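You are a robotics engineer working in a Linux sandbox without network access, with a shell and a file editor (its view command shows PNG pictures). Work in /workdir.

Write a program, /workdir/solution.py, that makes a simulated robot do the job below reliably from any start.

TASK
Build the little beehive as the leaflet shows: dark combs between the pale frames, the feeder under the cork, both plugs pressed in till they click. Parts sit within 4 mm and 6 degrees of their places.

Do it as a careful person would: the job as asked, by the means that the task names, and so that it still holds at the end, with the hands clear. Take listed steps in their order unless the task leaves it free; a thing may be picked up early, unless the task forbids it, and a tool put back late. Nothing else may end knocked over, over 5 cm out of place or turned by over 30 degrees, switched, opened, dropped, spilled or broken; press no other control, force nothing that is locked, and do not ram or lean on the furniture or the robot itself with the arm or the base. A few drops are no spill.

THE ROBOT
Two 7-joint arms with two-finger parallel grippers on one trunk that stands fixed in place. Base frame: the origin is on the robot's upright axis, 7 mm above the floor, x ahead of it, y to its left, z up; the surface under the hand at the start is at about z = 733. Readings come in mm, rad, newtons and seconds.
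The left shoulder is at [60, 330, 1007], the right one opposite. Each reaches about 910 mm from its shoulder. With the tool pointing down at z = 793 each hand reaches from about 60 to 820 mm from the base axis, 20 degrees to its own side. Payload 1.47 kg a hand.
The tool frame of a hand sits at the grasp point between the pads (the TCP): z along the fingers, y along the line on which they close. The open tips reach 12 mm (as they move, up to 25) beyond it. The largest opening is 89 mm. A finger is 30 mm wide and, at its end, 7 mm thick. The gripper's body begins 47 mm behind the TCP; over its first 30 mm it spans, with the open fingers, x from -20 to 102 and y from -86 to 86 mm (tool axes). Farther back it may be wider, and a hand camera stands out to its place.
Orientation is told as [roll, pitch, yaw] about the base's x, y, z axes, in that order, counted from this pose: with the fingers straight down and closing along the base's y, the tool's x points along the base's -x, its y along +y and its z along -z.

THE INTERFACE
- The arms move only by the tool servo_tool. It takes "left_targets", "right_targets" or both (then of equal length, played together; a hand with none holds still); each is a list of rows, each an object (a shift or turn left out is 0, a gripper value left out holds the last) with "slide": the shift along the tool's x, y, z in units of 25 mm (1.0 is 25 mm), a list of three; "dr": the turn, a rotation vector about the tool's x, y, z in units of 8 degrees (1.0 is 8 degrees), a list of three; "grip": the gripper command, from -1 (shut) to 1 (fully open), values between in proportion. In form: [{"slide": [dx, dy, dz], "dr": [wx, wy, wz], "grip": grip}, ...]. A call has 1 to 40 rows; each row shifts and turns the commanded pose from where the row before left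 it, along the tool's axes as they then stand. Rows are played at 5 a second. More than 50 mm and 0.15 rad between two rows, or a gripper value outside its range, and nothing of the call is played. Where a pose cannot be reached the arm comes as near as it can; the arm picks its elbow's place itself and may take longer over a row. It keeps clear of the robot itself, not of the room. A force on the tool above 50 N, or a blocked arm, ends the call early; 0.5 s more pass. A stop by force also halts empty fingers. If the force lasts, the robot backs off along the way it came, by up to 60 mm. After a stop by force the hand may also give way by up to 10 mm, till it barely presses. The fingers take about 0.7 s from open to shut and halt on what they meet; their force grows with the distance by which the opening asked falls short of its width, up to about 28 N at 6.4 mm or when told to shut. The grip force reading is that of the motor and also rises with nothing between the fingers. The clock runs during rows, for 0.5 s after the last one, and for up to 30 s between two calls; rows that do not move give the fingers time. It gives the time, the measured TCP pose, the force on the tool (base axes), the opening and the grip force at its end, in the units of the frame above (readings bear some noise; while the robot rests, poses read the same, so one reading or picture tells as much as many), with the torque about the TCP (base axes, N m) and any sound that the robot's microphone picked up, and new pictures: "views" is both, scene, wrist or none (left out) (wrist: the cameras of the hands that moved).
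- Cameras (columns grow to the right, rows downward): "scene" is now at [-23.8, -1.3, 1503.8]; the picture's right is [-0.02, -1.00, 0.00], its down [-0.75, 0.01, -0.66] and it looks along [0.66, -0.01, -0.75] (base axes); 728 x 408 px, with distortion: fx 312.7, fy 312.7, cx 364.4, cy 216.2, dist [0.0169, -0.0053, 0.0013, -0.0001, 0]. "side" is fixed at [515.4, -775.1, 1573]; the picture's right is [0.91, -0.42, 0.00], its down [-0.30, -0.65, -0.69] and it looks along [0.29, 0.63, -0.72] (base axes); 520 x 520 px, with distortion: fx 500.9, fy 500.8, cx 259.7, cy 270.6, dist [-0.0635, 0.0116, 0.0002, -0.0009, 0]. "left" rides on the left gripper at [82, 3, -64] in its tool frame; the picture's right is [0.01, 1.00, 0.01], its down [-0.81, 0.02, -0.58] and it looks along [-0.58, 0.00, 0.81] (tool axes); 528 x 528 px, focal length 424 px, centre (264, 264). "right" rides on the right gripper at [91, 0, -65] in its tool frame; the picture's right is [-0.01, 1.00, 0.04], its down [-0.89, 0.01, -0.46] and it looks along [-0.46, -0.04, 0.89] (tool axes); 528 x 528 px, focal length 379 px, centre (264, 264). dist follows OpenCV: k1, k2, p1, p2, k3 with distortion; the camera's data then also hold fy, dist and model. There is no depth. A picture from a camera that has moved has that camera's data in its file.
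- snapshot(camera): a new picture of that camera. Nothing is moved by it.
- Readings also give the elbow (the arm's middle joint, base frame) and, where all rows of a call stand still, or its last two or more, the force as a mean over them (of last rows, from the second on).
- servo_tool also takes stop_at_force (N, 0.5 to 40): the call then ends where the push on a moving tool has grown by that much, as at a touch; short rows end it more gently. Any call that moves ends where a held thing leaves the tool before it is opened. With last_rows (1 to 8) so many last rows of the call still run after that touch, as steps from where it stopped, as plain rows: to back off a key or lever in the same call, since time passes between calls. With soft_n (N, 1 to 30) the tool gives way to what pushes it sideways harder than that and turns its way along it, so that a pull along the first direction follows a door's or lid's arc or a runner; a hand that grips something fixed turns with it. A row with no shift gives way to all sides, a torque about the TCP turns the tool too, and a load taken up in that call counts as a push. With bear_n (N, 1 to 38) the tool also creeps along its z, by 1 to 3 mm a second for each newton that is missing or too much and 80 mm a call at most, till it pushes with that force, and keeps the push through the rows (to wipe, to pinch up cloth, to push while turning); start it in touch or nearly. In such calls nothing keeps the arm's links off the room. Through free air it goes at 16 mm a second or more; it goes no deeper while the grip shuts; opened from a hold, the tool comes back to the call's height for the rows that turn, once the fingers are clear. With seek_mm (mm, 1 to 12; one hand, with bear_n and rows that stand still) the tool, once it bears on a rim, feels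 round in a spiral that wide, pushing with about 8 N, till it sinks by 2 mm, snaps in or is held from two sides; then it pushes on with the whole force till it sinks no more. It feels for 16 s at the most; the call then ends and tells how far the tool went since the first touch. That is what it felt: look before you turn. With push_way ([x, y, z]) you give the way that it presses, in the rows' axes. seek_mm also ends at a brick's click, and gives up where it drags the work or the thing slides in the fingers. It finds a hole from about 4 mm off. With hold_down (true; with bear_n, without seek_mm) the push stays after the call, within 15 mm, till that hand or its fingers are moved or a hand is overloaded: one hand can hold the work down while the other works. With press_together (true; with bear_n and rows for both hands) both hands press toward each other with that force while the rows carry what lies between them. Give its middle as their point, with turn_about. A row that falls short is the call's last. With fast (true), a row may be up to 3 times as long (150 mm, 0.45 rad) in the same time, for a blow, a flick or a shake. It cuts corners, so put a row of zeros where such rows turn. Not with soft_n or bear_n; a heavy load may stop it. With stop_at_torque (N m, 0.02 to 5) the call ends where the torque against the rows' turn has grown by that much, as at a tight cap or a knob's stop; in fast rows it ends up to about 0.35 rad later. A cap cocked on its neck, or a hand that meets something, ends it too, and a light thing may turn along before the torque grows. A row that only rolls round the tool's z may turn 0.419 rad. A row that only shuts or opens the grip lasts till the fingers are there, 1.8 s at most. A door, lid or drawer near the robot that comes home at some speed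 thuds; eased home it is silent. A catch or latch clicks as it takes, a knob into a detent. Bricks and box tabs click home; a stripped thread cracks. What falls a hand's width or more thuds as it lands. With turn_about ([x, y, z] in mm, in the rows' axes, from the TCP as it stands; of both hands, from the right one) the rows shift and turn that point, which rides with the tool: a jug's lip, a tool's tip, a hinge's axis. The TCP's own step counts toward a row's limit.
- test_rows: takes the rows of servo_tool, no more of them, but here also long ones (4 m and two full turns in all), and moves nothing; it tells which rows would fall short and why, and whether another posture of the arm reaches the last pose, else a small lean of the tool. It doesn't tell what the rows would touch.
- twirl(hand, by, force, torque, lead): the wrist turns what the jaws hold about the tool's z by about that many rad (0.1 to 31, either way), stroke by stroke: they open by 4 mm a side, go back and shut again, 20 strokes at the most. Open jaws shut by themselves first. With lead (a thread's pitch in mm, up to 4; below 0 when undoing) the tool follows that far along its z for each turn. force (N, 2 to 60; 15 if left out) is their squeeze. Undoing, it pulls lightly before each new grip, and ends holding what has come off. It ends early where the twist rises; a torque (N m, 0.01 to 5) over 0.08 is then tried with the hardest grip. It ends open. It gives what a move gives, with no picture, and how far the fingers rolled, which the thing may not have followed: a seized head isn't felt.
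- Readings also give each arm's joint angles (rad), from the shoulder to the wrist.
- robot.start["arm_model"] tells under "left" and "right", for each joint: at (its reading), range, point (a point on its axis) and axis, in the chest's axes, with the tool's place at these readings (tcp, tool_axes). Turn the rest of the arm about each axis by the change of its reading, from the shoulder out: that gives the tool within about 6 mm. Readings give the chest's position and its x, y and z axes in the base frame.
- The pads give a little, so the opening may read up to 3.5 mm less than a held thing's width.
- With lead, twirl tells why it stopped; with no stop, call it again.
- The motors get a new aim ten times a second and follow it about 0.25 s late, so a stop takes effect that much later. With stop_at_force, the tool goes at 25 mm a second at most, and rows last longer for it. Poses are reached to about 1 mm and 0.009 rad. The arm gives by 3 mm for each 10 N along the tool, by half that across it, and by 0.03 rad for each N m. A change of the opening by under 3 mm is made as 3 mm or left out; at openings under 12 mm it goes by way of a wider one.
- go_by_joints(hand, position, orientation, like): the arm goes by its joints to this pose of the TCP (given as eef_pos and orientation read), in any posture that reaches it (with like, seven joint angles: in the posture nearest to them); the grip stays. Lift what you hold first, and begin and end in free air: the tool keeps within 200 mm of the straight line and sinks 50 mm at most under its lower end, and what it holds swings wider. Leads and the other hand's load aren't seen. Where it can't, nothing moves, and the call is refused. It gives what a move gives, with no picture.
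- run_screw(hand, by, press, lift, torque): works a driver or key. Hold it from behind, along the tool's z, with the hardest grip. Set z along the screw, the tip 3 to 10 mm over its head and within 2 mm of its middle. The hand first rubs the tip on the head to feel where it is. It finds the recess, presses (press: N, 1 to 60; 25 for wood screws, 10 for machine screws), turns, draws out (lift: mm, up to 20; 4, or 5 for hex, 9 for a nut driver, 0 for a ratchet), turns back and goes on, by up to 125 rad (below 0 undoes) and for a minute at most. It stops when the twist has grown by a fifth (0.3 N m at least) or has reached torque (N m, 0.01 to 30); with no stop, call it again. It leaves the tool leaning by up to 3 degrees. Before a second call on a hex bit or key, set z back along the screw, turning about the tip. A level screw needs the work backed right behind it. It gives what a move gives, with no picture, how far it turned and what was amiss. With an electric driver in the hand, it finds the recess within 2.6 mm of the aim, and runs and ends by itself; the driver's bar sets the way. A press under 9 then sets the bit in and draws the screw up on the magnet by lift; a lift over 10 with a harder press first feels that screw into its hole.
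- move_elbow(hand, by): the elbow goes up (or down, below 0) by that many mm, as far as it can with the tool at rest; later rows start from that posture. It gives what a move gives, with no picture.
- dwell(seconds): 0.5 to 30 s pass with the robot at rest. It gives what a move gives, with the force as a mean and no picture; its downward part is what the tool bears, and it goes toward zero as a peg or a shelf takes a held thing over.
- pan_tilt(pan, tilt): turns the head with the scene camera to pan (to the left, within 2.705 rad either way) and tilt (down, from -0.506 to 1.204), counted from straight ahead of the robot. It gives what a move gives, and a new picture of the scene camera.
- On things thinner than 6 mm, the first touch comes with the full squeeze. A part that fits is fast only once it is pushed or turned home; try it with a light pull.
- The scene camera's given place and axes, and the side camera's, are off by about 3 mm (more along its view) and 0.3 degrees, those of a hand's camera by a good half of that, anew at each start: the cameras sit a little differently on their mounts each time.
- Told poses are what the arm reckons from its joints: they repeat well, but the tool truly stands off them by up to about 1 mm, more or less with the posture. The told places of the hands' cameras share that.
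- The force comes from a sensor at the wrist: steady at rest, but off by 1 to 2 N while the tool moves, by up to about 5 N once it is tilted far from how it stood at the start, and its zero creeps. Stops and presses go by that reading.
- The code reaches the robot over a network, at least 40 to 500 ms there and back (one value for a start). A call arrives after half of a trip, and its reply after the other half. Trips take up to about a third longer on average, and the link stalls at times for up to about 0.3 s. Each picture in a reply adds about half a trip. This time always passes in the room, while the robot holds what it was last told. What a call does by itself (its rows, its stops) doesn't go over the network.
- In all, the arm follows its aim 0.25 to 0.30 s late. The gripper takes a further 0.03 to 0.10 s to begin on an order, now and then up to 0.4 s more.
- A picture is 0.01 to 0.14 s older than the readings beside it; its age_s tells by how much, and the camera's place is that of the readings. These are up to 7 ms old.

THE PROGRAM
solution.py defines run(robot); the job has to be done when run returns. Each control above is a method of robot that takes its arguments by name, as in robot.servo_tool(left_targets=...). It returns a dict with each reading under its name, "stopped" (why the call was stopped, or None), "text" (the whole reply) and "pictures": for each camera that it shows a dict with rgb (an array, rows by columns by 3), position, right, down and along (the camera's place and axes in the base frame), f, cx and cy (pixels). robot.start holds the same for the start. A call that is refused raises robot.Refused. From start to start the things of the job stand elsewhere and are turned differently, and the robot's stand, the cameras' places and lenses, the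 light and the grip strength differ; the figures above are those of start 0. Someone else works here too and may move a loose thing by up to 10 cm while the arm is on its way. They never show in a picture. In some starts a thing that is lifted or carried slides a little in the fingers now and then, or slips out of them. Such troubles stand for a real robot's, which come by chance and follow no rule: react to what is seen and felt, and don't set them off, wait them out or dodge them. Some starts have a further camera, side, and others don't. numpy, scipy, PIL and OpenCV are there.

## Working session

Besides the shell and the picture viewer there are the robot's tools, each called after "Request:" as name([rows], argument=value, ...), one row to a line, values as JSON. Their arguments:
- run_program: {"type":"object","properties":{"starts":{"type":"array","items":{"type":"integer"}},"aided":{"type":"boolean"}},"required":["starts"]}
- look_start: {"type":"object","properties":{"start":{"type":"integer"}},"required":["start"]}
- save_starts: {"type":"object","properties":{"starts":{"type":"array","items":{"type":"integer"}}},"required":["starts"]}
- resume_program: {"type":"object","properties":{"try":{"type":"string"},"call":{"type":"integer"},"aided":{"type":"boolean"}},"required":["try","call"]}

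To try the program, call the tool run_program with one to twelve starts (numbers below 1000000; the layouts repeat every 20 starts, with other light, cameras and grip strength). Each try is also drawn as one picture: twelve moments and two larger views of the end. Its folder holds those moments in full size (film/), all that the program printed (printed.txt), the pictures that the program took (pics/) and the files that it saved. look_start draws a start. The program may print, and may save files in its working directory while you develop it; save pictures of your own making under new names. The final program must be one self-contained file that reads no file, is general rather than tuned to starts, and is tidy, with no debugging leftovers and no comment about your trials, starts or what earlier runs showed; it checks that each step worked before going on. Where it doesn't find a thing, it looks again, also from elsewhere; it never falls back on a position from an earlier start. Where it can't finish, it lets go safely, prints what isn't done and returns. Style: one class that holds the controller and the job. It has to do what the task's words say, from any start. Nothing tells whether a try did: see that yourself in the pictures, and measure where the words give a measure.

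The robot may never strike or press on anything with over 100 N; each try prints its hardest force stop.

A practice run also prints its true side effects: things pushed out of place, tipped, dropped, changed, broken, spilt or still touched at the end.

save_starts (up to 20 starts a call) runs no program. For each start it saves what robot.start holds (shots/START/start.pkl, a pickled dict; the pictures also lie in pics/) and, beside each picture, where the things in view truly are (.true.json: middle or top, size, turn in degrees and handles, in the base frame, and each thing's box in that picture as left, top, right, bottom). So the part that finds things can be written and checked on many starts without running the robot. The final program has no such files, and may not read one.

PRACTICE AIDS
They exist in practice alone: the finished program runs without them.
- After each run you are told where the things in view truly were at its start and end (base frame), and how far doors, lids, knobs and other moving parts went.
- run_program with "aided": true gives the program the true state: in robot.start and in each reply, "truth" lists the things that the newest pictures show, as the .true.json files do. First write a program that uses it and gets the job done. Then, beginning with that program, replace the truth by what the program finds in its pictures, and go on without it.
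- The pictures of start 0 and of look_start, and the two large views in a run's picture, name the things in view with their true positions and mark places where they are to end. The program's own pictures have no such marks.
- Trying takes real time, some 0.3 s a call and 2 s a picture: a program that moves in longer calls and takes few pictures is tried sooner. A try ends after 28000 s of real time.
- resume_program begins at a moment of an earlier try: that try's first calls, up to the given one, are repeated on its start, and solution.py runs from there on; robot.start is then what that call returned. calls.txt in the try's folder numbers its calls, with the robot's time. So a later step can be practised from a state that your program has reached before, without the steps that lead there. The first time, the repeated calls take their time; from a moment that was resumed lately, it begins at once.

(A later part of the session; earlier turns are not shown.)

```bash
cd /workdir && cat src/60_moving.py src/65_planning.py
```

```text
    # ------------------------------------------------------------ keeping clear

    def gripper(self, hand, gap):
        return gripper_boxes(gap, self.mounts[hand][:3, 3])

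    def room(self, poses, boxes, skip=()):
        """For each pose of a solid, how far it stays from the things on the table, up to 50 mm."""
        room = np.full(len(poses), 50.0)
        for other in self.others(*skip):
            near = separation(poses, bounds(boxes)[None], other.pose, bounds(other.form.boxes)[None]) < room
            if near.any():
                room[near] = np.minimum(room[near], separation(poses[near], boxes, other.pose, other.form.boxes))
        return room

    def clearance(self, hand, joints, gap, skip=(), load=None):
        """For rows of joint angles, how far the arm, its gripper and its load stay from everything."""
        tools, balls = forward(self.arms[hand], joints)
        skip = (*skip, load.part) if load else skip
        fixed = np.array([[(170, -2000, 0), (2000, 2000, self.table)], [(-200, -230, 0), (125, 230, 1700)]])
        solids = [(other.pose, bounds(other.form.boxes)[None]) for other in self.others(*skip)]
        solids.append((np.eye(4), np.array([fixed[0], [(-200, -110, 0), (100, 110, 1700)]])))
        rooms = [np.min(distance(balls, *solid) - ARM_BALLS, axis=1) for solid in solids]
        moving = [(tools, self.gripper(hand, gap))]
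        for poses, boxes in moving + ([(tools @ load.pose, load.part.form.boxes)] if load else []):
            rooms += [self.room(poses, boxes, skip), separation(poses, boxes, np.eye(4), fixed)]
        return np.min(rooms, axis=0)

    def routes(self, hand, goal):
        """Yields ways through joint space to a posture that keep clear, the shortest first."""
        arm, start = self.arms[hand], self.joints(hand)

        def raised(joints):
            tool = forward(arm, joints)[0][0]
            inward = (arm.shoulder - tool[:3, 3])[:2]
            found = [[], [joints - [0, 0.2, 0, 0, 0, 0.2, 0]]]
            for back, up in ((0, 70), (20, 140), (60, 110), (120, 170), (60, 240)):
                options, costs = postures(arm, shift(*inward * back / norm(inward), up) @ tool)
                if len(options):
                    found.append([options[np.argmin(norm(options - joints) + 0.2 * costs)]])
            return found

        def keeps_clear(stops, margin):
            path = np.vstack([np.linspace(a, b, 3 + int(np.abs(b - a).max() / 0.035)) for a, b in zip(stops, stops[1:])])
            places = forward(arm, path)[0][:, :3, 3]
            room = self.clearance(hand, path, self.gap(hand), load=self.held)
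            needed = [min(room[end] - 2, 0.6 * room[end]) + 0.1 * norm(places - places[end]) for end in (0, -1)]
            return np.all(room >= np.minimum(np.min(needed, axis=0), margin))

        ways = []
        for first, last in itertools.product(raised(start), raised(goal)):
            middle = (([start] + first)[-1] + (last + [goal])[0]) / 2
            ways.append(np.array([start, *first, *last, goal]))
            for swing, share in itertools.product((0, -0.7, 0.7), (0.5, 1)):
                folded = np.r_[middle[0] + swing, 0.1, 0, 1.55, 0, 1.45, middle[6]]
                ways.append(np.array([start, *first, middle + share * (folded - middle), *last, goal]))
        ways.sort(key=lambda stops: np.sum(norm(np.diff(stops, axis=0) * [1.5, 2, 1, 1, 0.7, 0.7, 0.3]) + 0.15))
        return (stops[1:] for margin in (28, 12) for stops in ways if keeps_clear(stops, margin))

    def low_path(self, goal):
        """Tool poses that carry the held part to a posture steadily and no higher than needed; or None."""
        held = self.held
        arm, joints = self.arms[held.hand], self.joints(held.hand)
        start, (middle, end) = self.aims[held.hand], forward(arm, [(joints + goal) / 2, goal])[0]
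        halfway = between(start, end, 0.5)
        if apart(halfway, middle)[1] > np.pi / 2:
            halfway[:2, :3] *= -1
        moving = ((np.eye(4), self.gripper(held.hand, held.width)), (held.pose, bounds(held.part.form.boxes)[None]))
        levels, found = min(start[2, 3], end[2, 3]) + np.arange(0, 330, 15), []
        for bow in (0, 1, 2):
            via = shift(*bow * (middle - halfway)[:2, 3]) @ halfway
            path = np.array([start, *steps_between(start, via, 26), *steps_between(via, end, 26)])
            ladder = np.repeat([path], len(levels), axis=0)
            ladder[..., 2, 3] = levels[:, None]
            tight = False
            for pose, boxes in moving:
                tight |= self.room(ladder.reshape(-1, 4, 4) @ pose, boxes, [held.part]).reshape(len(levels), -1) < 22
                tight |= lowest(ladder @ pose, boxes) < self.table + 22
            heights = np.max(np.where(tight, levels[:, None] + 15, levels[0]), axis=0)
            heights[[0, -1]] = path[[0, -1], 2, 3]
            order = np.arange(len(path))
            path[:, 2, 3] = np.max(heights - 18 * np.abs(order - order[:, None]), axis=1)
            path = [*steps_between(start, path[0], 20), *path[1:], *steps_between(path[-1], end, 20)]
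            angles = follow(arm, joints, path)
            if (np.all(np.abs(angles - arm.limits.mean(axis=1)) < np.ptp(arm.limits, axis=1) / 2 - 0.08)
                    and np.abs(np.diff(angles, axis=0)).max() < 0.3
                    and np.abs(forward(arm, angles)[0] - path).max() < 2
                    and self.clearance(held.hand, angles, held.width, load=held).min() > 3):
                found.append((np.sum(heights - levels[0] + 100), path))
        return min(found, key=lambda item: item[0], default=(0, None))[1]

    def stance(self, hand, tool, gap, away, skip=(), margin=3.0):
        """The posture from which a hand comes straight to a pose from `away` off it, with its cost; or None."""
        if tool[2, 2] > 0.2 or lowest(tool, self.gripper(hand, gap)) < self.table + margin:
            return None
        low, costs = postures(self.arms[hand], tool)
        high, high_costs = postures(self.arms[hand], shift(*away) @ tool) if len(low) else ((), ())
        if not len(high):
            return None
        totals = (costs[:, None] + high_costs) / 2 + np.sum((low[:, None] - high)[..., ::2] ** 2, axis=2)
        i, j = np.unravel_index(totals.argmin(), totals.shape)
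        room = self.clearance(hand, [low[i], high[j]], gap, skip).min()
        if room < margin:
            return None
        palm = self.room(tool[None], self.gripper(hand, gap)[len(finger_boxes(gap)):], skip)[0]
        return SimpleNamespace(joints=high[j], cost=totals[i, j] + 3 / (1 + room - margin) + 8 / (4 + palm - margin))

    # ------------------------------------------------------------ moving

    def note(self, reply, hand, aim):
        """Takes in the reply to a move, after which the hand is told to be at `aim`."""
        self.reading = reply
        self.aims[hand] = self.tool(hand) if reply["stopped"] or aim is None else aim
        self.clicked |= any(sound in str(reply.get("heard")) for sound in ("snap", "click"))
        if self.held and self.gap(hand) < 0.55 * self.held.width:
            held, self.held = self.held, None
            held.part.pose, held.part.lost = self.tool(hand) @ held.pose, True
            raise RuntimeError(f"the {held.part.name} slipped out of the fingers")
        return reply["stopped"]

    def servo(self, hand, rows, aim, **options):
        return self.note(self.robot.servo_tool(**{hand + "_targets": rows}, **options), hand, aim)

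    def sweep(self, hand, poses, **options):
        """Moves the tool through poses, one a row. Gives why it stopped early, if it did."""
        changes = inverse([self.aims[hand], *poses[:-1]]) @ poses
        rows = [dict(slide=(change[:3, 3] / 25).tolist(), dr=(rotvec(change) / (8 * DEG)).tolist())
                for change in changes]
        for first in range(0, len(rows), 40):
            stopped = self.servo(hand, rows[first:first + 40], poses[:first + 40][-1], **options)
            if stopped:
                return stopped
        return None

    def glide(self, hand, target, step=20.0, **options):
        """Moves the tool on a straight line, by `step` mm a row."""
        return self.sweep(hand, steps_between(self.aims[hand], target, step), **options)

    def reach(self, hand, target, step=20.0, **options):
        """Glides through free air and makes up for what the arm sags or falls short."""
        before = self.force(hand)
        for _ in range(2):
            stopped = self.glide(hand, target, step, **options)
            length, angle = apart(self.tool(hand), target)
            if stopped and length > 2.5:
                self.balked.append(target)
                raise RuntimeError("the hand met something on its way")
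            if stopped or length < 1.4 and angle < 0.009 or norm(self.force(hand) - before) > 2.5:
                return
            self.aims[hand] = self.tool(hand)
        if length > 4 or angle > 0.03:
            raise RuntimeError("the arm fell short of its aim")

    def bear(self, hand, force):
        """Presses straight down, giving way to all sides. The aim then lies deeper by what the arm gives."""
        stopped = self.servo(hand, [{}] * 12, None, bear_n=force, soft_n=2, push_way=(-self.aims[hand][2, :3]).tolist())
        if not stopped:
            self.aims[hand] = shift(z=-GIVE * force) @ self.aims[hand]

    def set_gap(self, hand, gap):
        grip = float(np.clip(gap / 44.5 - 1, -1, 1))
        self.servo(hand, [dict(grip=grip)] * 2, self.aims[hand])

    def travel(self, hand, goal, gap=None):
        """Takes an arm to a posture, after parking the other one."""
        if self.busy not in (None, hand):
            self.park(self.busy)
        self.busy = hand
        if gap is not None:
            self.set_gap(hand, gap)
        for attempt in range(6):
            stops = next(itertools.islice(self.routes(hand, goal), attempt ** 2, None), ())
            try:
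                for joints in stops:
                    tool = forward(self.arms[hand], joints)[0][0]
                    angles = Rotation.from_matrix((tool @ TOOL_DOWN)[:3, :3]).as_euler("xyz")
                    if self.note(self.robot.go_by_joints(hand=hand, position=tool[:3, 3].tolist(),
                                                         orientation=angles.tolist(), like=joints.tolist()), hand, tool):
                        raise RuntimeError("the arm was stopped on its way")
            except self.robot.Refused:
                continue
            if len(stops):
                return
        raise LookupError("the arm found no free way")

    def park(self, hand):
        side = 1 if hand == "left" else -1
        self.travel(hand, postures(self.arms[hand], shift(215, side * 520, 1130) @ pointing(side * 10 * DEG))[0][0])
        self.busy = None

    # ------------------------------------------------------------ choosing grips and places

    def seat(self, part):
        base, place = STEPS[part.name]
        return self.parts[base].pose @ self.sized(place)

    def grips(self, part):
        grips = grips_for(part.kind, self.scale)
        if tilt_of(part.pose) > 0.4:
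            grips += grips_for_fallen(part.kind, self.scale)
        return [(hand, grip) for grip in grips for hand in HANDS if self.fits(part, hand, grip)]

    def fits(self, part, hand, grip):
        return separation(grip.tool, self.gripper(hand, grip.opening), np.eye(4), part.form.boxes)[0] > 0

    def lead(self, part, grip, tool):
        """The straight way by which a hand comes to a grip, and leaves it."""
        way = way_out(grip, tool)
        return way * (RISE[part.kind] if way[2] > 0.5 else 50)

    def picks(self, part, pose, grips):
        """The ways to take a part from a pose, the best first."""
        picks = []
        for hand, grip in grips:
            tool = pose @ grip.tool
            if stance := self.stance(hand, tool, grip.opening, self.lead(part, grip, tool), [part], 0.0):
                balks = sum(np.all(np.less(apart(tool, other), (3.5, 0.3))) for other in self.balked)
                picks.append(SimpleNamespace(hand=hand, grip=grip, joints=stance.joints,
                                             cost=stance.cost + grip.cost + 3 * balks + self.whim()))
        return sorted(picks, key=lambda pick: pick.cost)

    def hang_height(self, part, tool, width):
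        """How far over its seat a frame is let go, since only the fingers' thin ends fit beside it."""
        return (part.kind in FRAMES) * (FRAME_TOP * self.scale - apply(tool, [0, 0, tip_of(width) - 8.5])[2])

    def put(self, part, hand, grip, goal, joints=None):
        """The best way to set a part on a goal, in any of the turns in which it looks the same; or None."""
        stances, away = [], goal[:3, :3] @ [0, -30 * (part.kind == "slide"), 0] + [0, 0, RISE[part.kind]]
        goal = shift(z=grip.final * self.hang_height(part, grip.tool, grip.width)) @ goal
        for yaw in like_turns(part):
            stance = self.stance(hand, goal @ turn(z=yaw) @ grip.tool, grip.width, away, [part], -2.5)
            if stance:
                stance.cost += 0 if joints is None else 0.25 * norm(stance.joints - joints)
                stances.append(SimpleNamespace(yaw=yaw, **vars(stance)))
        return min(stances, key=lambda stance: stance.cost, default=None)

    def free_places(self, part, poses, margin):
        """Those of some poses in which a part lies on the table, clear of all else."""
        box = bounds(part.form.boxes)
        corners = np.insert(corners_of(part.form.boxes), 3, 1, axis=1)
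        poses = poses[self.inland(corners @ poses.transpose(0, 2, 1)).min(axis=1) > 25]
        return poses[self.room(poses, box[None], [part]) > margin]

    def spots(self, part, rest):
        """Free places on the table for a part resting in a certain way, near to it and to its seat."""
        spots = np.array([flat(x, y, self.table, yaw * DEG) @ rest for x in range(340, 720, 30)
                          for y in range(-540, 541, 45) for yaw in range(0, 360, 30)])
        spots = self.free_places(part, spots, 35)
        detours = sum(norm(spots[:, :2, 3] - pose[:2, 3]) for pose in (part.pose, self.seat(part)))
        return spots[np.argsort(detours + self.random.uniform(0, 400, len(spots)))[:120]]

    def clears_table(self, part, rest, hand, grip):
        """Whether a part resting in a certain way can be held with a grip."""
        tools = rest @ np.array([turn(z=yaw) for yaw in like_turns(part)]) @ grip.tool
        return lowest(tools, self.gripper(hand, grip.width)).max() > -2

    def plan(self, part):
        """How to take a part, and where to set it down for a new grip if it can't go straight to its seat."""
        grips, seat = self.grips(part), self.seat(part)
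        picks = self.picks(part, part.pose, grips)
        direct = [(pick.cost + pick.grip.cost + put.cost, (pick, None))
                  for pick in [pick for pick in picks if pick.grip.final][:30]
                  if (put := self.put(part, pick.hand, pick.grip, seat, pick.joints))]
        cost, choice = min(direct, key=lambda item: item[0], default=(np.inf, (None, None)))
        if not picks or cost < picks[0].cost + 5:
            return choice
        finals = sorted(((put.cost + 2 * grip.cost, hand, grip) for hand, grip in grips
                         if grip.final and grip.cost < 2 and (put := self.put(part, hand, grip, seat))),
                        key=lambda item: item[0])[:6]
        upright, *lying = rests_of(part)
        for rest in [upright] + lying:
            if rest is not upright:
                finals = [(0, *way) for way in grips if cost == np.inf
                          and self.clears_table(part, rest, *way) and self.clears_table(part, upright, *way)]
            able = [pick for pick in picks if finals and self.clears_table(part, rest, pick.hand, pick.grip)]
            for pick, spot in itertools.product(able[:8], self.spots(part, rest)):
                put = pick.cost + 5 < cost and self.put(part, pick.hand, pick.grip, spot, pick.joints)
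                if put and pick.cost + put.cost + 5 < cost:
                    onward = [again.cost + last for last, *way in finals for again in self.picks(part, spot, [way])]
                    total = pick.cost + put.cost + min(onward, default=np.inf) + 4
                    if total < cost:
                        cost, choice = total, (pick, spot)
        return choice

    def picks_behind(self, part, point, way):
        """The ways to set the shut fingers behind a point of a part's side, the best first."""
        backs = np.array([shift(*-far * way @ part.pose[:3, :3]) for far in range(0, 60, 3)])
        grips = []
        for depth, cost in ((12, 0), (2.5, 5)):
            for touch in touches(part.pose, point, depth):
                clear = np.flatnonzero(separation(backs @ touch.tool, finger_boxes(0), np.eye(4), part.form.boxes) > 0.2)
                if len(clear) > 1:
                    touch.tool, touch.cost = backs[clear[1]] @ touch.tool, touch.cost + cost
                    grips += [(hand, touch) for hand in HANDS if self.fits(part, hand, touch)]
        return self.picks(part, part.pose, grips)

    def pushes(self, part):
        """Yields the ways to push a part over the table: the pick behind it, the hand's shift and the part's goal."""
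        least = min(8, self.room(part.pose[None], part.form.boxes, [part])[0] - 1.5)
        for point, way in sides_of(part):
            picks = self.picks_behind(part, point, way)[:12]
            for angle in range(-60, 61, 20) if picks else ():
                step = 10 * apply(turn(z=angle * DEG), way)
                poses = pushed(part, point, way, step)
                moves = np.array([shift(*k * step) for k in range(len(poses))]) @ part.pose
                ends = set(np.flatnonzero(np.cumprod(self.room(poses, part.form.boxes, [part]) > least))[:2:-4])
                for pick in picks if ends else ():
                    free = np.cumprod(self.room(moves @ pick.grip.tool, self.gripper(pick.hand, 0), [part]) > 1)
                    for k in [k for k in ends if free[k] and self.picks(part, moves[k], [(pick.hand, pick.grip)])]:
                        ends.remove(k)
                        yield pick, k * step, poses[k]

    def awkwardness(self, part, pose):
        """How hard it is to take a part from a pose, or how far that lies from reach and room."""
        box = bounds(part.form.boxes)
        middle = apply(pose, box.mean(axis=0))
        stretch = min(norm((middle - arm.shoulder)[:2]) for arm in self.arms.values())
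        room = min(separation(pose, box[None], other, bounds(boxes)[None])[0] for other, boxes in self.solids(part))
        costs = [pick.cost for pick in self.picks(part, pose, self.grips(part))]
        return (20 * np.mean(sorted(costs + [12] * 3)[:3]) + max(abs(stretch - 520), 120) + max(50 - room, 0)
                + 3 * max(170 - self.inland(middle), 0))

    def way_to_site(self):
        """Poses through which the floor can slide to where both hands work at ease; none if it lies there."""
        floor = self.parts["floor"]
        box = bounds(floor.form.boxes)[None]

        def unease(poses):
            middles = (poses @ self.sized(STEPS["body"][1]))[:, :2, 3]
            stretch = np.max([norm(middles - arm.shoulder[:2]) for arm in self.arms.values()], axis=0)
            crowding = 50 - self.room(poses, box + [[0, 0, 0], [0, 0, 150]], [floor])
            brink = np.maximum(430 - middles[:, 0], 0) + 0.5 * np.maximum(210 - self.inland(middles), 0)
            return (np.maximum(stretch - 530, 0) + brink + crowding ** 2 / 15
                    + 0.1 * norm(poses[:, :2, 3] - floor.pose[:2, 3]))

        here = unease(floor.pose[None])[0]
        sites = np.array([flat(x, y, self.table, yaw_of(floor.pose))
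                          for x in range(360, 660, 15) for y in range(-150, 151, 15)])
        sites = self.free_places(floor, sites, 10)
        least = min(10, self.room(floor.pose[None], box, [floor])[0] - 0.5)
        for cost, site in sorted(zip(unease(sites), sites), key=lambda item: item[0]):
            if cost > here - 45:
                break
            middle = between(floor.pose, site, 0.5)
            for far, angle in [(0, 0), *itertools.product((30, 60), np.arange(8) * np.pi / 4)]:
                stops = [floor.pose, shift(far * np.cos(angle), far * np.sin(angle)) @ middle, site]
                path = [between(a, b, share) for a, b in zip(stops, stops[1:]) for share in np.linspace(0, 1, 12)]
                if self.room(np.array(path), box, [floor]).min() > least:
                    return stops[1:]
        return []
```

```bash
cd /workdir && cat src/70_handling.py src/80_job.py
```

```text
    # ------------------------------------------------------------ taking and setting down

    def take(self, part, pick):
        """Closes the fingers on a part, checking on the way that it still lies where it did."""
        hand, grip, tool = pick.hand, pick.grip, part.pose @ pick.grip.tool
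        self.travel(hand, pick.joints, grip.opening)
        spread = (1, 1, 0, 0, 0, 0.4 * bool(part.form.symmetry))
        for height, step, options in ((40, 20, {}), (0, 4, dict(stop_at_force=6))):
            self.reach(hand, shift(*height * way_out(grip, tool)) @ tool, step, **options)
            result = self.match(part, [self.picture(hand)], part.pose, spread)
            if result.pieces > 30 and (result.quality < 0.3 or apart(result.pose, part.pose)[0] > 3.5):
                raise RuntimeError(f"the {part.name} is no longer where it was")
        self.set_gap(hand, 0)
        if not -4.5 < self.gap(hand) - grip.width < 3:
            raise RuntimeError(f"the fingers missed the {part.name}")
        tool = self.tool(hand)
        along = (inverse(tool) @ result.pose @ grip.tool)[:3, 3] * [1, 0, 1]
        guess = tool @ shift(*along) @ inverse(grip.tool)
        result = self.match(part, [self.picture(hand)], guess, (0.6, 0.6, 0, 0.3, 0.3, 0.3), shift(*tool[:3, 3]))
        self.held = SimpleNamespace(part=part, hand=hand, grip=grip, width=self.gap(hand),
                                    pose=inverse(tool) @ (result.pose if is_sure(result, 0.1) else guess))

    def watch(self):
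        """Measures how the held part sits in the fingers, in which it may have slid down or swung round."""
        held = self.held
        view = self.picture(held.hand)
        closing = view.tool[:2, 1]
        pads = flat(*apply(view.tool, [0, 0, tip_of(held.width) - 8]), np.arctan2(-closing[0], closing[1]))
        results = [self.match(held.part, [view], view.tool @ held.pose, spread, pads) for spread in
                   ((0.2, 0.2, 0, 0.7, 0.7, 0.3), (0.2, 0.2, 6, 1.5, 5, 0.3), (5, 1, 5, 2, 9, 1))]
        result = results[np.argmax([result.quality for result in results] - np.array([0, 0.05, 0.16]))]
        if is_sure(result, 0.05):
            held.pose = inverse(view.tool) @ result.pose
        held.part.pose = view.tool @ held.pose
        return view

    def over(self, goal, height):
        """The tool pose that holds the part at a height over a goal."""
        return shift(z=height) @ goal @ inverse(self.held.pose)

    def lift(self, height):
        hand = self.held.hand
        start = self.aims[hand]
        self.sweep(hand, [shift(z=z) @ start for z in (3, 7, *np.linspace(13, height, int(height / 14) + 1))])
        self.watch()

    def carry(self, goal):
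        """Brings the held part over a goal."""
        held = self.held
        grip = SimpleNamespace(tool=inverse(held.pose), width=held.width, final=held.grip.final)
        put = self.put(held.part, held.hand, grip, goal, self.joints(held.hand))
        if put is None:
            raise RuntimeError(f"the {held.part.name} sits badly in the fingers")
        held.pose = held.pose @ turn(z=-put.yaw)
        path = self.low_path(put.joints)
        if path is None:
            self.travel(held.hand, put.joints)
        elif self.sweep(held.hand, path):
            raise RuntimeError("the arm was stopped on its way")
        self.watch()

    def touch_down(self, goal, short=-3.0):
        """Lowers the held part on a goal till it bears, or to `short` over it. Gives the height that is left."""
        hand = self.held.hand
        self.glide(hand, self.over(goal, short), 1.5, stop_at_force=5)
        return self.tool(hand)[2, 3] - self.over(goal, 0)[2, 3]

    def release(self):
        """Opens the fingers as far as there is room, and draws them up."""
        held, self.held = self.held, None
        tool = self.tool(held.hand)
        held.part.pose = tool @ held.pose
        gaps = np.arange(held.width + 3.5, held.grip.opening + 0.1)
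        free = [gap for gap in gaps if self.room(tool[None], finger_boxes(gap), [held.part])[0] > 1]
        self.set_gap(held.hand, max(free, default=held.width + 3.5 + 6 * (held.part.kind not in FRAMES)))
        start = shift(z=max((tool - self.aims[held.hand])[2, 3], 0)) @ self.aims[held.hand]
        self.sweep(held.hand, steps_between(start, shift(*21 * way_out(held.grip, tool)) @ start, 3))
        self.glide(held.hand, shift(z=5) @ self.aims[held.hand] @ shift(z=-35))

    def set_down(self, spot):
        self.carry(spot)
        self.reach(self.held.hand, self.over(spot, 8), 5, stop_at_force=6)
        self.touch_down(spot)
        self.release()

    def aim_at_seat(self):
        """Brings the held part down to just over its seat, checking that the hive still stands there."""
        part, hand = self.held.part, self.held.hand
        base, entry = self.parts[STEPS[part.name][0]], ENTRY[part.kind] * self.scale
        off_wall = part.kind == "slide"
        self.reach(hand, self.over(self.seat(part) @ shift(y=-30 * off_wall), RISE[part.kind]), 10)
        self.reach(hand, self.over(self.seat(part) @ shift(y=-5 * off_wall), entry + 10), 5, stop_at_force=6)
        result = self.match(base, [self.watch()], base.pose, (0.7, 0.7, 0, 0, 0, 0.2))
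        if result.pieces > 60 and result.quality < 0.25:
            raise RuntimeError(f"the {base.name} is no longer where it was")
        if result.pieces > 60 and is_sure(result, 0.3):
            self.shift_part(base, result.pose)

    def insert(self):
        """Lowers the held part into its seat, feeling round for it if it lands on a rim."""
        held, part, hand = self.held, self.held.part, self.held.hand
        entry = ENTRY[part.kind] * self.scale
        for offset in search_pattern(part.kind):
            goal = self.seat(part) @ offset
            short, enough = dict(plug=(1.5, entry - 3), cork=(1.8, entry + 3)).get(part.kind, (-3, min(entry - 3.5, 5)))
            if part.kind in FRAMES:
                short, enough = self.hang_height(part, inverse(held.pose), held.width), 9.5
            if part.kind == "slide":
                enough = entry / 2
                goals = np.array([goal @ turn(x=lean * DEG) for lean in (1, 2, 3, 4, 5)])
                room = self.room(goals @ inverse(held.pose), finger_boxes(held.width), [part])
                goal = goals[np.argmax(np.minimum(room, 1))]
            self.reach(hand, self.over(goal, entry + 3), 3)
            if self.touch_down(goal, short) < enough:
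                return
            self.glide(hand, self.over(goal, entry + 7), 4)
            self.watch()
        raise RuntimeError(f"the {part.name} did not go into its seat")

    # ------------------------------------------------------------ work with the finger tips

    def press_home(self, part):
        """Presses ever harder with the shut fingers on a plug that stands in its hole, till it has clicked."""
        top = apply(part.pose, part.form.profile[-1, 1] * Z)
        picks = self.picks(part, part.pose, itertools.product(HANDS, touches(part.pose, top, 0)))
        if not picks:
            raise RuntimeError(f"no hand can press the {part.name}")
        hand, tool = picks[0].hand, part.pose @ picks[0].grip.tool
        self.travel(hand, picks[0].joints, 0)
        self.reach(hand, shift(z=8) @ tool, 10)
        if not self.glide(hand, shift(z=-12) @ tool, 2, stop_at_force=5):
            raise RuntimeError(f"the fingers missed the {part.name}")
        for force in (20, 30, 38):
            self.bear(hand, force)
            if self.clicked:
                break
        self.glide(hand, shift(z=50) @ tool, 40)

    def shove(self, part):
        """Pushes a part that no hand can take to where it lies better."""
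        options = list(self.pushes(part))
        if not options:
            raise RuntimeError(f"no hand can get at the {part.name}")
        pick, stroke, goal = options[np.argmin([self.awkwardness(part, goal) + 0.2 * norm(stroke) + 3 * pick.cost
                                                for pick, stroke, goal in options])]
        hand, tool = pick.hand, part.pose @ pick.grip.tool
        self.travel(hand, pick.joints, 0)
        self.reach(hand, shift(z=4) @ tool, 4, stop_at_force=6)
        self.glide(hand, shift(z=-4) @ tool, 1.5, stop_at_force=3)
        self.glide(hand, shift(*stroke) @ self.aims[hand], 5, stop_at_force=20)
        part.pose = goal
        self.glide(hand, shift(*-4 * unit(stroke)) @ self.aims[hand], 2)
        self.glide(hand, shift(*self.lead(part, pick.grip, tool)) @ self.aims[hand], 10)
    # ------------------------------------------------------------ the job

    def bring_floor(self):
        """Slides the floor by a cleat to where both hands reach it."""
        floor = self.parts["floor"]
        self.locate(floor)
        stops = self.way_to_site()
        if not stops:
            return True
        ways = [(pick.cost + put.cost + norm(pick.joints - put.joints), pick)
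                for pick in self.picks(floor, floor.pose, self.grips(floor))
                if (put := self.put(floor, pick.hand, pick.grip, stops[-1]))]
        if not ways:
            raise RuntimeError("no hand can slide the floor")
        self.take(floor, min(ways, key=lambda item: item[0])[1])
        for stop in stops:
            self.glide(self.held.hand, self.over(stop, 0.5), 8)
        self.release()
        return False

    def is_seated(self, part):
        """Looks whether a part sits in its seat."""
        base = self.parts[STEPS[part.name][0]]
        views = self.look_at(base if part.kind == "roof" else part, 3)
        if not self.track(base, views, 0.2) and part.kind != "roof":
            self.locate(base)
        result = self.measure(part, views, self.seat(part), 1.5)
        if is_sure(result):
            part.pose = result.pose
        return is_sure(result) and self.is_at_seat(part)

    def is_at_seat(self, part):
        seat, rest = self.seat(part), self.at_rest(part, part.pose)
        return (rest is not None and apart(rest, seat)[0] < 3.4
                and abs(wrap(part.form.symmetry * (yaw_of(rest) - yaw_of(seat)))) < 0.1)

    def add(self, part):
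        """One go at bringing a part to its seat. Tells whether it sits there now."""
        self.locate(part)
        if self.setbacks:
            self.locate(self.parts[STEPS[part.name][0]])
        if part.kind not in PLUGS and self.is_at_seat(part) and self.is_seated(part):
            return True
        if part.kind not in PLUGS or not self.is_in_hole(part):
            pick, spot = self.plan(part)
            if pick is None:
                self.shove(part)
                return False
            self.take(part, pick)
            self.lift(RISE[part.kind])
            if spot is not None:
                self.set_down(spot)
                return False
            self.carry(self.seat(part))
            self.aim_at_seat()
            self.clicked = False
            self.insert()
            if part.kind in PLUGS:
                self.bear(pick.hand, 22)
            self.release()
        if part.kind in PLUGS:
            self.press_home(part)
        if not self.is_seated(part):
            raise RuntimeError(f"the {part.name} does not sit in its seat")
        if part.kind in PLUGS and not self.clicked and self.setbacks < 2:
            raise RuntimeError(f"the {part.name} did not click")
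        return True

    def is_in_hole(self, part):
        x, y, z = (part.pose - self.seat(part))[:3, 3]
        return np.hypot(x, y) < 4 and z < ENTRY[part.kind] * self.scale - 1

    def put_aside(self):
        """Sets the held part on a free place, or else on what is under it."""
        held = self.held
        self.glide(held.hand, shift(z=25) @ self.tool(held.hand), 5)
        with contextlib.suppress(RuntimeError, LookupError):
            for spot in self.spots(held.part, np.eye(4)):
                if self.put(held.part, held.hand, held.grip, spot):
                    self.set_down(spot)
                    break
        if self.held:
            self.glide(held.hand, shift(z=-300) @ self.tool(held.hand), 4, stop_at_force=4)
            self.release()

    def back_off(self):
        """After a setback: lets go of what is held, and lifts the hand clear."""
        hand = self.busy
        if self.held:
            self.put_aside()
        elif hand and self.clearance(hand, self.joints(hand), self.gap(hand))[0] < 25:
            tool = self.tool(hand)
            self.set_gap(hand, min(self.gap(hand) + 4, 89))
            self.glide(hand, shift(*45 * unit(Z * (abs(tool[2, 1]) < 0.5) - 0.3 * tool[:3, 2])) @ tool, 8)

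    def report(self, setback):
        print("Setback:", setback)
        self.setbacks += 1

    def persist(self, step, tries):
        self.setbacks = 0
        for _ in range(tries):
            try:
                if self.setbacks:
                    self.back_off()
                if step():
                    return True
            except (RuntimeError, LookupError, self.robot.Refused) as setback:
                self.report(setback)
        return False

    def stand_clear(self):
        self.back_off()
        if self.busy:
            self.park(self.busy)
        return True

    def build(self):
        if self.persist(lambda: self.take_stock(self.survey()) is None, 2):
            self.persist(self.bring_floor, 4)
            for name in STEPS:
                if not self.persist(functools.partial(self.add, self.parts[name]), 14):
                    break
                self.built.append(name)
        self.persist(self.stand_clear, 4)
        missing = [name for name in STEPS if name not in self.built]
        print("Not in place: " + ", ".join(missing) if missing else "The hive is built.")


def run(robot):
    HiveBuilder(robot).build()
```

```bash
cd /workdir && cat src/40_vision.py | sed -n 1,135p; cat dev/drops2.py; cat dev/ds.sh dev/lg.sh
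```

```text
# ---------------------------------------------------------------- pictures

def make_view(picture):
    """A picture as brightness and two colour contrasts, on a log scale, with its camera's stated pose."""
    stated = shift(*picture["position"])
    axes = np.transpose([picture["right"], picture["down"], picture["along"]])
    stated[:3, :3] = Rotation.from_matrix(axes).as_matrix()
    mix = np.float32([[1 / 3, 1 / 3, 1 / 3], [1.4, -1.4, 0], [0.5, 0.5, -1]])
    image = cv2.GaussianBlur(np.log(picture["rgb"] + np.float32(20)) @ mix.T, (0, 0), 0.6)
    return SimpleNamespace(image=image, stated=stated, pose=stated, f=picture["f"], edges=None,
                           centre=np.array([picture["cx"], picture["cy"]]) - 0.5)


def project(view, points):
    """Pixels of points given in the camera's axes."""
    return points[..., :2] / np.maximum(points[..., 2:], 1.0) * view.f + view.centre


def in_picture(view, pixels, border=4):
    return ((pixels > border) & (pixels < np.array(view.image.shape[1::-1]) - border)).all(axis=-1)


def sample(view, pixels):
    return cv2.remap(view.image, np.float32(pixels), None, cv2.INTER_CUBIC, borderMode=cv2.BORDER_REPLICATE)


def colours_at(views, points):
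    """The middling colour of each point over the views that show it."""
    pixels = [project(view, apply(inverse(view.pose), points)) for view in views]
    colours = np.array([sample(view, where[None])[0] for view, where in zip(views, pixels)])
    seen = np.array([in_picture(view, where) & unhidden(view.pose[:3, 3], points, [view.fingers])
                     for view, where in zip(views, pixels)])
    return np.ma.median(np.ma.array(colours, mask=np.repeat(~seen[..., None], 3, axis=2)), axis=0).filled(np.nan)


def visible_edges(view, form, to_camera, solids):
    """The pieces of a shape's edges and outlines that the camera can see."""
    edges = edges_from(form, np.linalg.inv(to_camera)[:3, 3])
    edges = edges[in_picture(view, project(view, apply(to_camera, edges[:, :3])))]
    return edges[unhidden(view.pose[:3, 3], apply(view.pose @ to_camera, edges[:, :3]), solids)]


def trace(view, edges, to_camera):
    """For edge pieces: their pixels, their extents and normals in the picture, and how far they
    move along the normal for a change of each entry of the matrix to_camera."""
    points = apply(to_camera, edges[:, :3])
    pixels = project(view, points)
    along = project(view, apply(to_camera, edges[:, :3] + edges[:, 3:])) - pixels
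    length = norm(along)[:, None] + 1e-9
    normals = along[:, ::-1] * [1, -1] / length
    pull = np.c_[normals * view.f, -np.sum(normals * (pixels - view.centre), axis=1)] / points[:, 2:]
    slopes = pull[:, :, None] * np.c_[edges[:, :3], np.ones(len(edges))][:, None, :]
    return pixels, along * np.minimum(1, 10 / length), normals, slopes.reshape(-1, 12)


def edge_peaks(view, pixels, along, normals, reach):
    """Edges across each piece, in half pixels out to `reach`: their strengths (0 to 1) and exact offsets."""
    steps = np.arange(-2 * reach - 2, 2 * reach + 3, dtype=np.float32) / 2
    across = np.float32(pixels[:, None] + normals[:, None] * steps[:, None])
    colours = sum(sample(view, across + np.float32(share * along[:, None])) for share in (-0.375, -0.125, 0.125, 0.375))
    slope = norm(colours[:, 2:] - colours[:, :-2]) / 4
    before, here, after = slope[:, :-2], slope[:, 1:-1], slope[:, 2:]
    strengths = np.where((here > before) & (here >= after), here ** 2 / (here ** 2 + 0.035 ** 2), 0)
    offsets = steps[2:-2] + 0.25 * (after - before) / np.maximum(2 * here - before - after, 1e-6)
    return strengths, offsets


def best_shift(strengths, slopes, reach):
    """Searches at random, ever more finely, for the parameters that put most pieces on edges."""
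    random = np.random.default_rng(0)
    chosen = random.permutation(len(slopes))[:500]
    strengths, slopes = strengths[chosen], np.float32(slopes[chosen])
    count = slopes.shape[1]
    guesses = np.vstack([np.zeros(count), random.normal(size=(1500, count)) * random.uniform(0.2, 1.4, (1500, 1))])
    for blur in np.geomspace(max(reach / 8, 1.2), 0.8, 5):
        soft = strengths
        for k in range(int(5 * blur)):
            soft = np.maximum(soft, cv2.dilate(soft, np.ones((1, 3))) * np.float32(np.exp(-(2 * k + 1) / (8 * blur ** 2))))
        columns = np.clip(2 * (np.float32(guesses) @ slopes.T + reach) + 0.5, 0, 4 * reach).astype(np.int32)
        scores = soft[np.arange(len(soft)), columns].mean(axis=1) - 0.004 * norm(guesses) ** 2
        best = guesses[np.argsort(-scores)[:25]]
        spread = np.linalg.cholesky(np.linalg.inv(2 * count * slopes.T @ slopes / len(slopes) / blur ** 2 + 8 * np.eye(count)))
        guesses = np.vstack([best, np.repeat(best, 30, axis=0) + random.normal(size=(750, count)) @ spread.T])
    return best[0]


def fit(sights, place, count, reaches=(60, 8, 3, 3)):
    """Fits `count` parameters, each in units of its expected spread, to the edges in pictures.

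    A sight is a view, a shape and the solids that may hide it; place(parameters) gives each
    sight's matrix from shape to camera. The result's quality is the share of the pieces that lie on
    edges; weakest is that share for the direction of change that the edges bear out least.
    """
    values = np.zeros(count)
    for reach in reaches:
        matrices = np.array(place(values))
        changes = np.stack([np.array(place(values + 1e-3 * one)) - matrices for one in np.eye(count)], axis=-1)
        traces = []
        for index, ((view, form, solids), matrix) in enumerate(zip(sights, matrices)):
            edges = visible_edges(view, form, matrix, solids)
            if len(edges):
                *where, slopes = trace(view, edges, matrix)
                traces.append((index, view, where, slopes @ changes[index, :3].reshape(12, count) * 1e3))
        if not traces:
            return SimpleNamespace(values=values, pieces=0.0, quality=0.0, weakest=0.0)
        slopes = np.vstack([item[3] for item in traces])
        reach = int(min(reach, 3 + 2.2 * np.percentile(norm(slopes), 90)))
        strengths, offsets = np.hstack([edge_peaks(view, *where, reach) for _, view, where, _ in traces])
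        sizes = np.minimum(1, np.concatenate([norm(item[2][1]) for item in traces]) / 1.5)
        strengths = strengths * np.float32(sizes[:, None])
        searched = reach > 3 and count <= 8
        step = best_shift(strengths, slopes, reach) if searched else np.zeros(count)
        rows = np.arange(len(slopes))
        for width in np.geomspace(1 if searched else reach / 3, 0.5, 6):
            misses = offsets - (slopes @ step)[:, None]
            merits = strengths / (1 + (misses / (2 * width)) ** 2) ** 2
            nearest = merits.argmax(axis=1)
            weights, misses = merits[rows, nearest], misses[rows, nearest]
            normal = slopes.T @ (slopes * weights[:, None]) + np.eye(count)
            step = step + np.linalg.solve(normal, slopes.T @ (weights * misses) - values - step)
        values = values + step
    ideal = slopes.T @ (slopes * sizes[:, None]) + np.eye(count)
    return SimpleNamespace(values=values, pieces=sizes.sum(), quality=weights.sum() / (sizes.sum() + 8),
                           weakest=np.linalg.eigvals(np.linalg.solve(ideal, normal)).real.min())


def is_sure(result, weakest=0.2):
    return result.quality > 0.36 and result.weakest > weakest


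# ---------------------------------------------------------------- maps of the table

# Poses of the left hand that show its half of the table: x, y, z, heading and lean.
SURVEY = ((520, 300, 1040, -110, -5), (600, 60, 1040, -60, 0), (450, 150, 1200, 0, 30), (660, 110, 1210, 0, 32),


class Dropper(Traced):
    def carry(s,goal):
        h=s.held; p=h.part
        if p.name not in s.doomed: return super().carry(goal)
        s.doomed.remove(p.name)
        put=s.put(p,h.hand,SimpleNamespace(tool=inverse(h.pose),width=h.width,final=h.grip.final),goal,s.joints(h.hand)); path=s.low_path(put.joints)
        if not path: return super().carry(goal)
        n=int(s.rnd.uniform(0.05,1)**1.5*len(path)); path=(path+[path[-1]]*3)[:n+2][:40]
        ch=inverse([s.aims[h.hand],*path[:-1]])@path
        rows=[dict(slide=(c[:3,3]/25).tolist(),dr=(rotvec(c)/(8*DEG)).tolist()) for c in ch]; rows[-2]['grip']=min(1,(h.width+8)/44.5-1)
        s.held=None; s.servo(h.hand,rows,path[-1]); p.pose,p.lost=s.tool(h.hand)@h.pose,True
        raise RuntimeError(f'DROPPED {p.name} {n}')
    def report(s,e): s.log('SETBACK',e); s.setbacks+=1
    def build(s):
        s.rnd=np.random.default_rng(int(abs(s.reading['left_eef_pos'][0])*10)+SEED); names=list(STEPS)
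        s.doomed=list(s.rnd.choice(names,COUNT,replace=False,p=np.array(WEIGHTS)/sum(WEIGHTS))); plan=list(map(str,s.doomed)); bad=[]
        s.take_stock(s.survey()); s.persist(s.bring_floor,4)
        for name in STEPS:
            if not s.doomed: break
            try: ok=s.persist(functools.partial(s.add,s.parts[name]),9)
            except Exception: s.log('CRASH',traceback.format_exc()); print('CRASH'); ok=False
            s.log('RESULT',name,ok)
            if ok: s.built.append(name)
            else:
                bad.append(name); s.persist(s.stand_clear,2)
                if name in ('body','crown'): break
        print('dropped',plan,'failed',bad)
def run(robot):
    b=Dropper(robot)
    try: b.build()
    except Exception: print(traceback.format_exc()[-600:])
    b.dump()
SEED,COUNT,WEIGHTS=0,4,[.5,1,1,1,1,1,1,1,.5,1,1,.3]
#!/bin/sh
# recovery episodes in short
for d in /workdir/runs/$1*; do echo "== $(basename $d)"; awk '/SETBACK/{f=1} f&&/SETBACK|SHOVE|VIA|TAKE|SEAT|CRASH|leant/{print} /RESULT|SEAT.* True/{if(f)print "@" ; f=0}' $d/log.txt | sed -E 's/SETBACK (the )?/!/; s/ cost / c/; s/ lean / l/; s/ width / w/; s/ t [0-9.]+$//; s/(TAKE|VIA|SHOVED?|SEAT) [a-z]+( [0-9])? /\1 /; s/(True).*/\1/; s/\.[0-9]([] ])/\1/g' | cut -c1-60 | tr '\n' ';' | sed 's/@;/\n/g'; echo; done | grep -v '^$'
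#!/bin/sh
# lg.sh run from to : compact log
awk -v a=$2 -v b=$3 '$1>=a && $1<=b' /workdir/runs/$1/log.txt | sed -E "s/\{'stops so far.*\}//; s/ +/ /g" | grep -vE "\. g[lr] .*g 88\.[0-9] off" | grep -vE "${4:-XXXX}" | cut -c1-150
```

```bash
cd /workdir && grep -n leant runs/032_start10/log.txt | cut -c1-300 | head; for s in 4 13 14 1; do echo == $s; grep -n -E "DROP|Setback|RESULT|SETBACK" runs/032_start$s/log.txt | sed -n '/DROP cork/,$p' | cut -c1-170 | head -20; done
```

```text
910:607    . sr [0 0 -21] at [291.2 -334.4 836.5] F [0.4 0.4 -0.5] g 21.8 {'the right wrist leant on something, up to 9 N': ''} off [-0.8 -0.7 0.3 0]
911:608    . sr [0.1 -5 -35] at [308.5 -303 841.4] F [0.6 0.5 -0.4] g 21.8 {'the right wrist leant on something, up to 10 N': ''} off [-0.1 -0.2 -0.1 0.6]
912:609    . sr [0 0 0] at [308.6 -303 841.5] F [0.6 0.6 -0.5] g 25.6 {'the right wrist leant on something, up to 7 N': ''} off [0 -0.2 0 0.5]
913:610    . sr [0.2 -0.1 -44.8] at [329.2 -263.2 842.6] F [0.5 0.4 -0.3] g 25.6 {'the right wrist leant on something, up to 9 N': ''} off [-0.3 0 0.5 0.7]
914:611    . sr [0 0 0] at [329 -263 842.3] F [0.6 0.5 -0.6] g 89.0 {'the right wrist leant on something, up to 11 N': ''} off [-0.5 0.2 0.2 0.5]
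== 4
== 13
== 14
== 1
```

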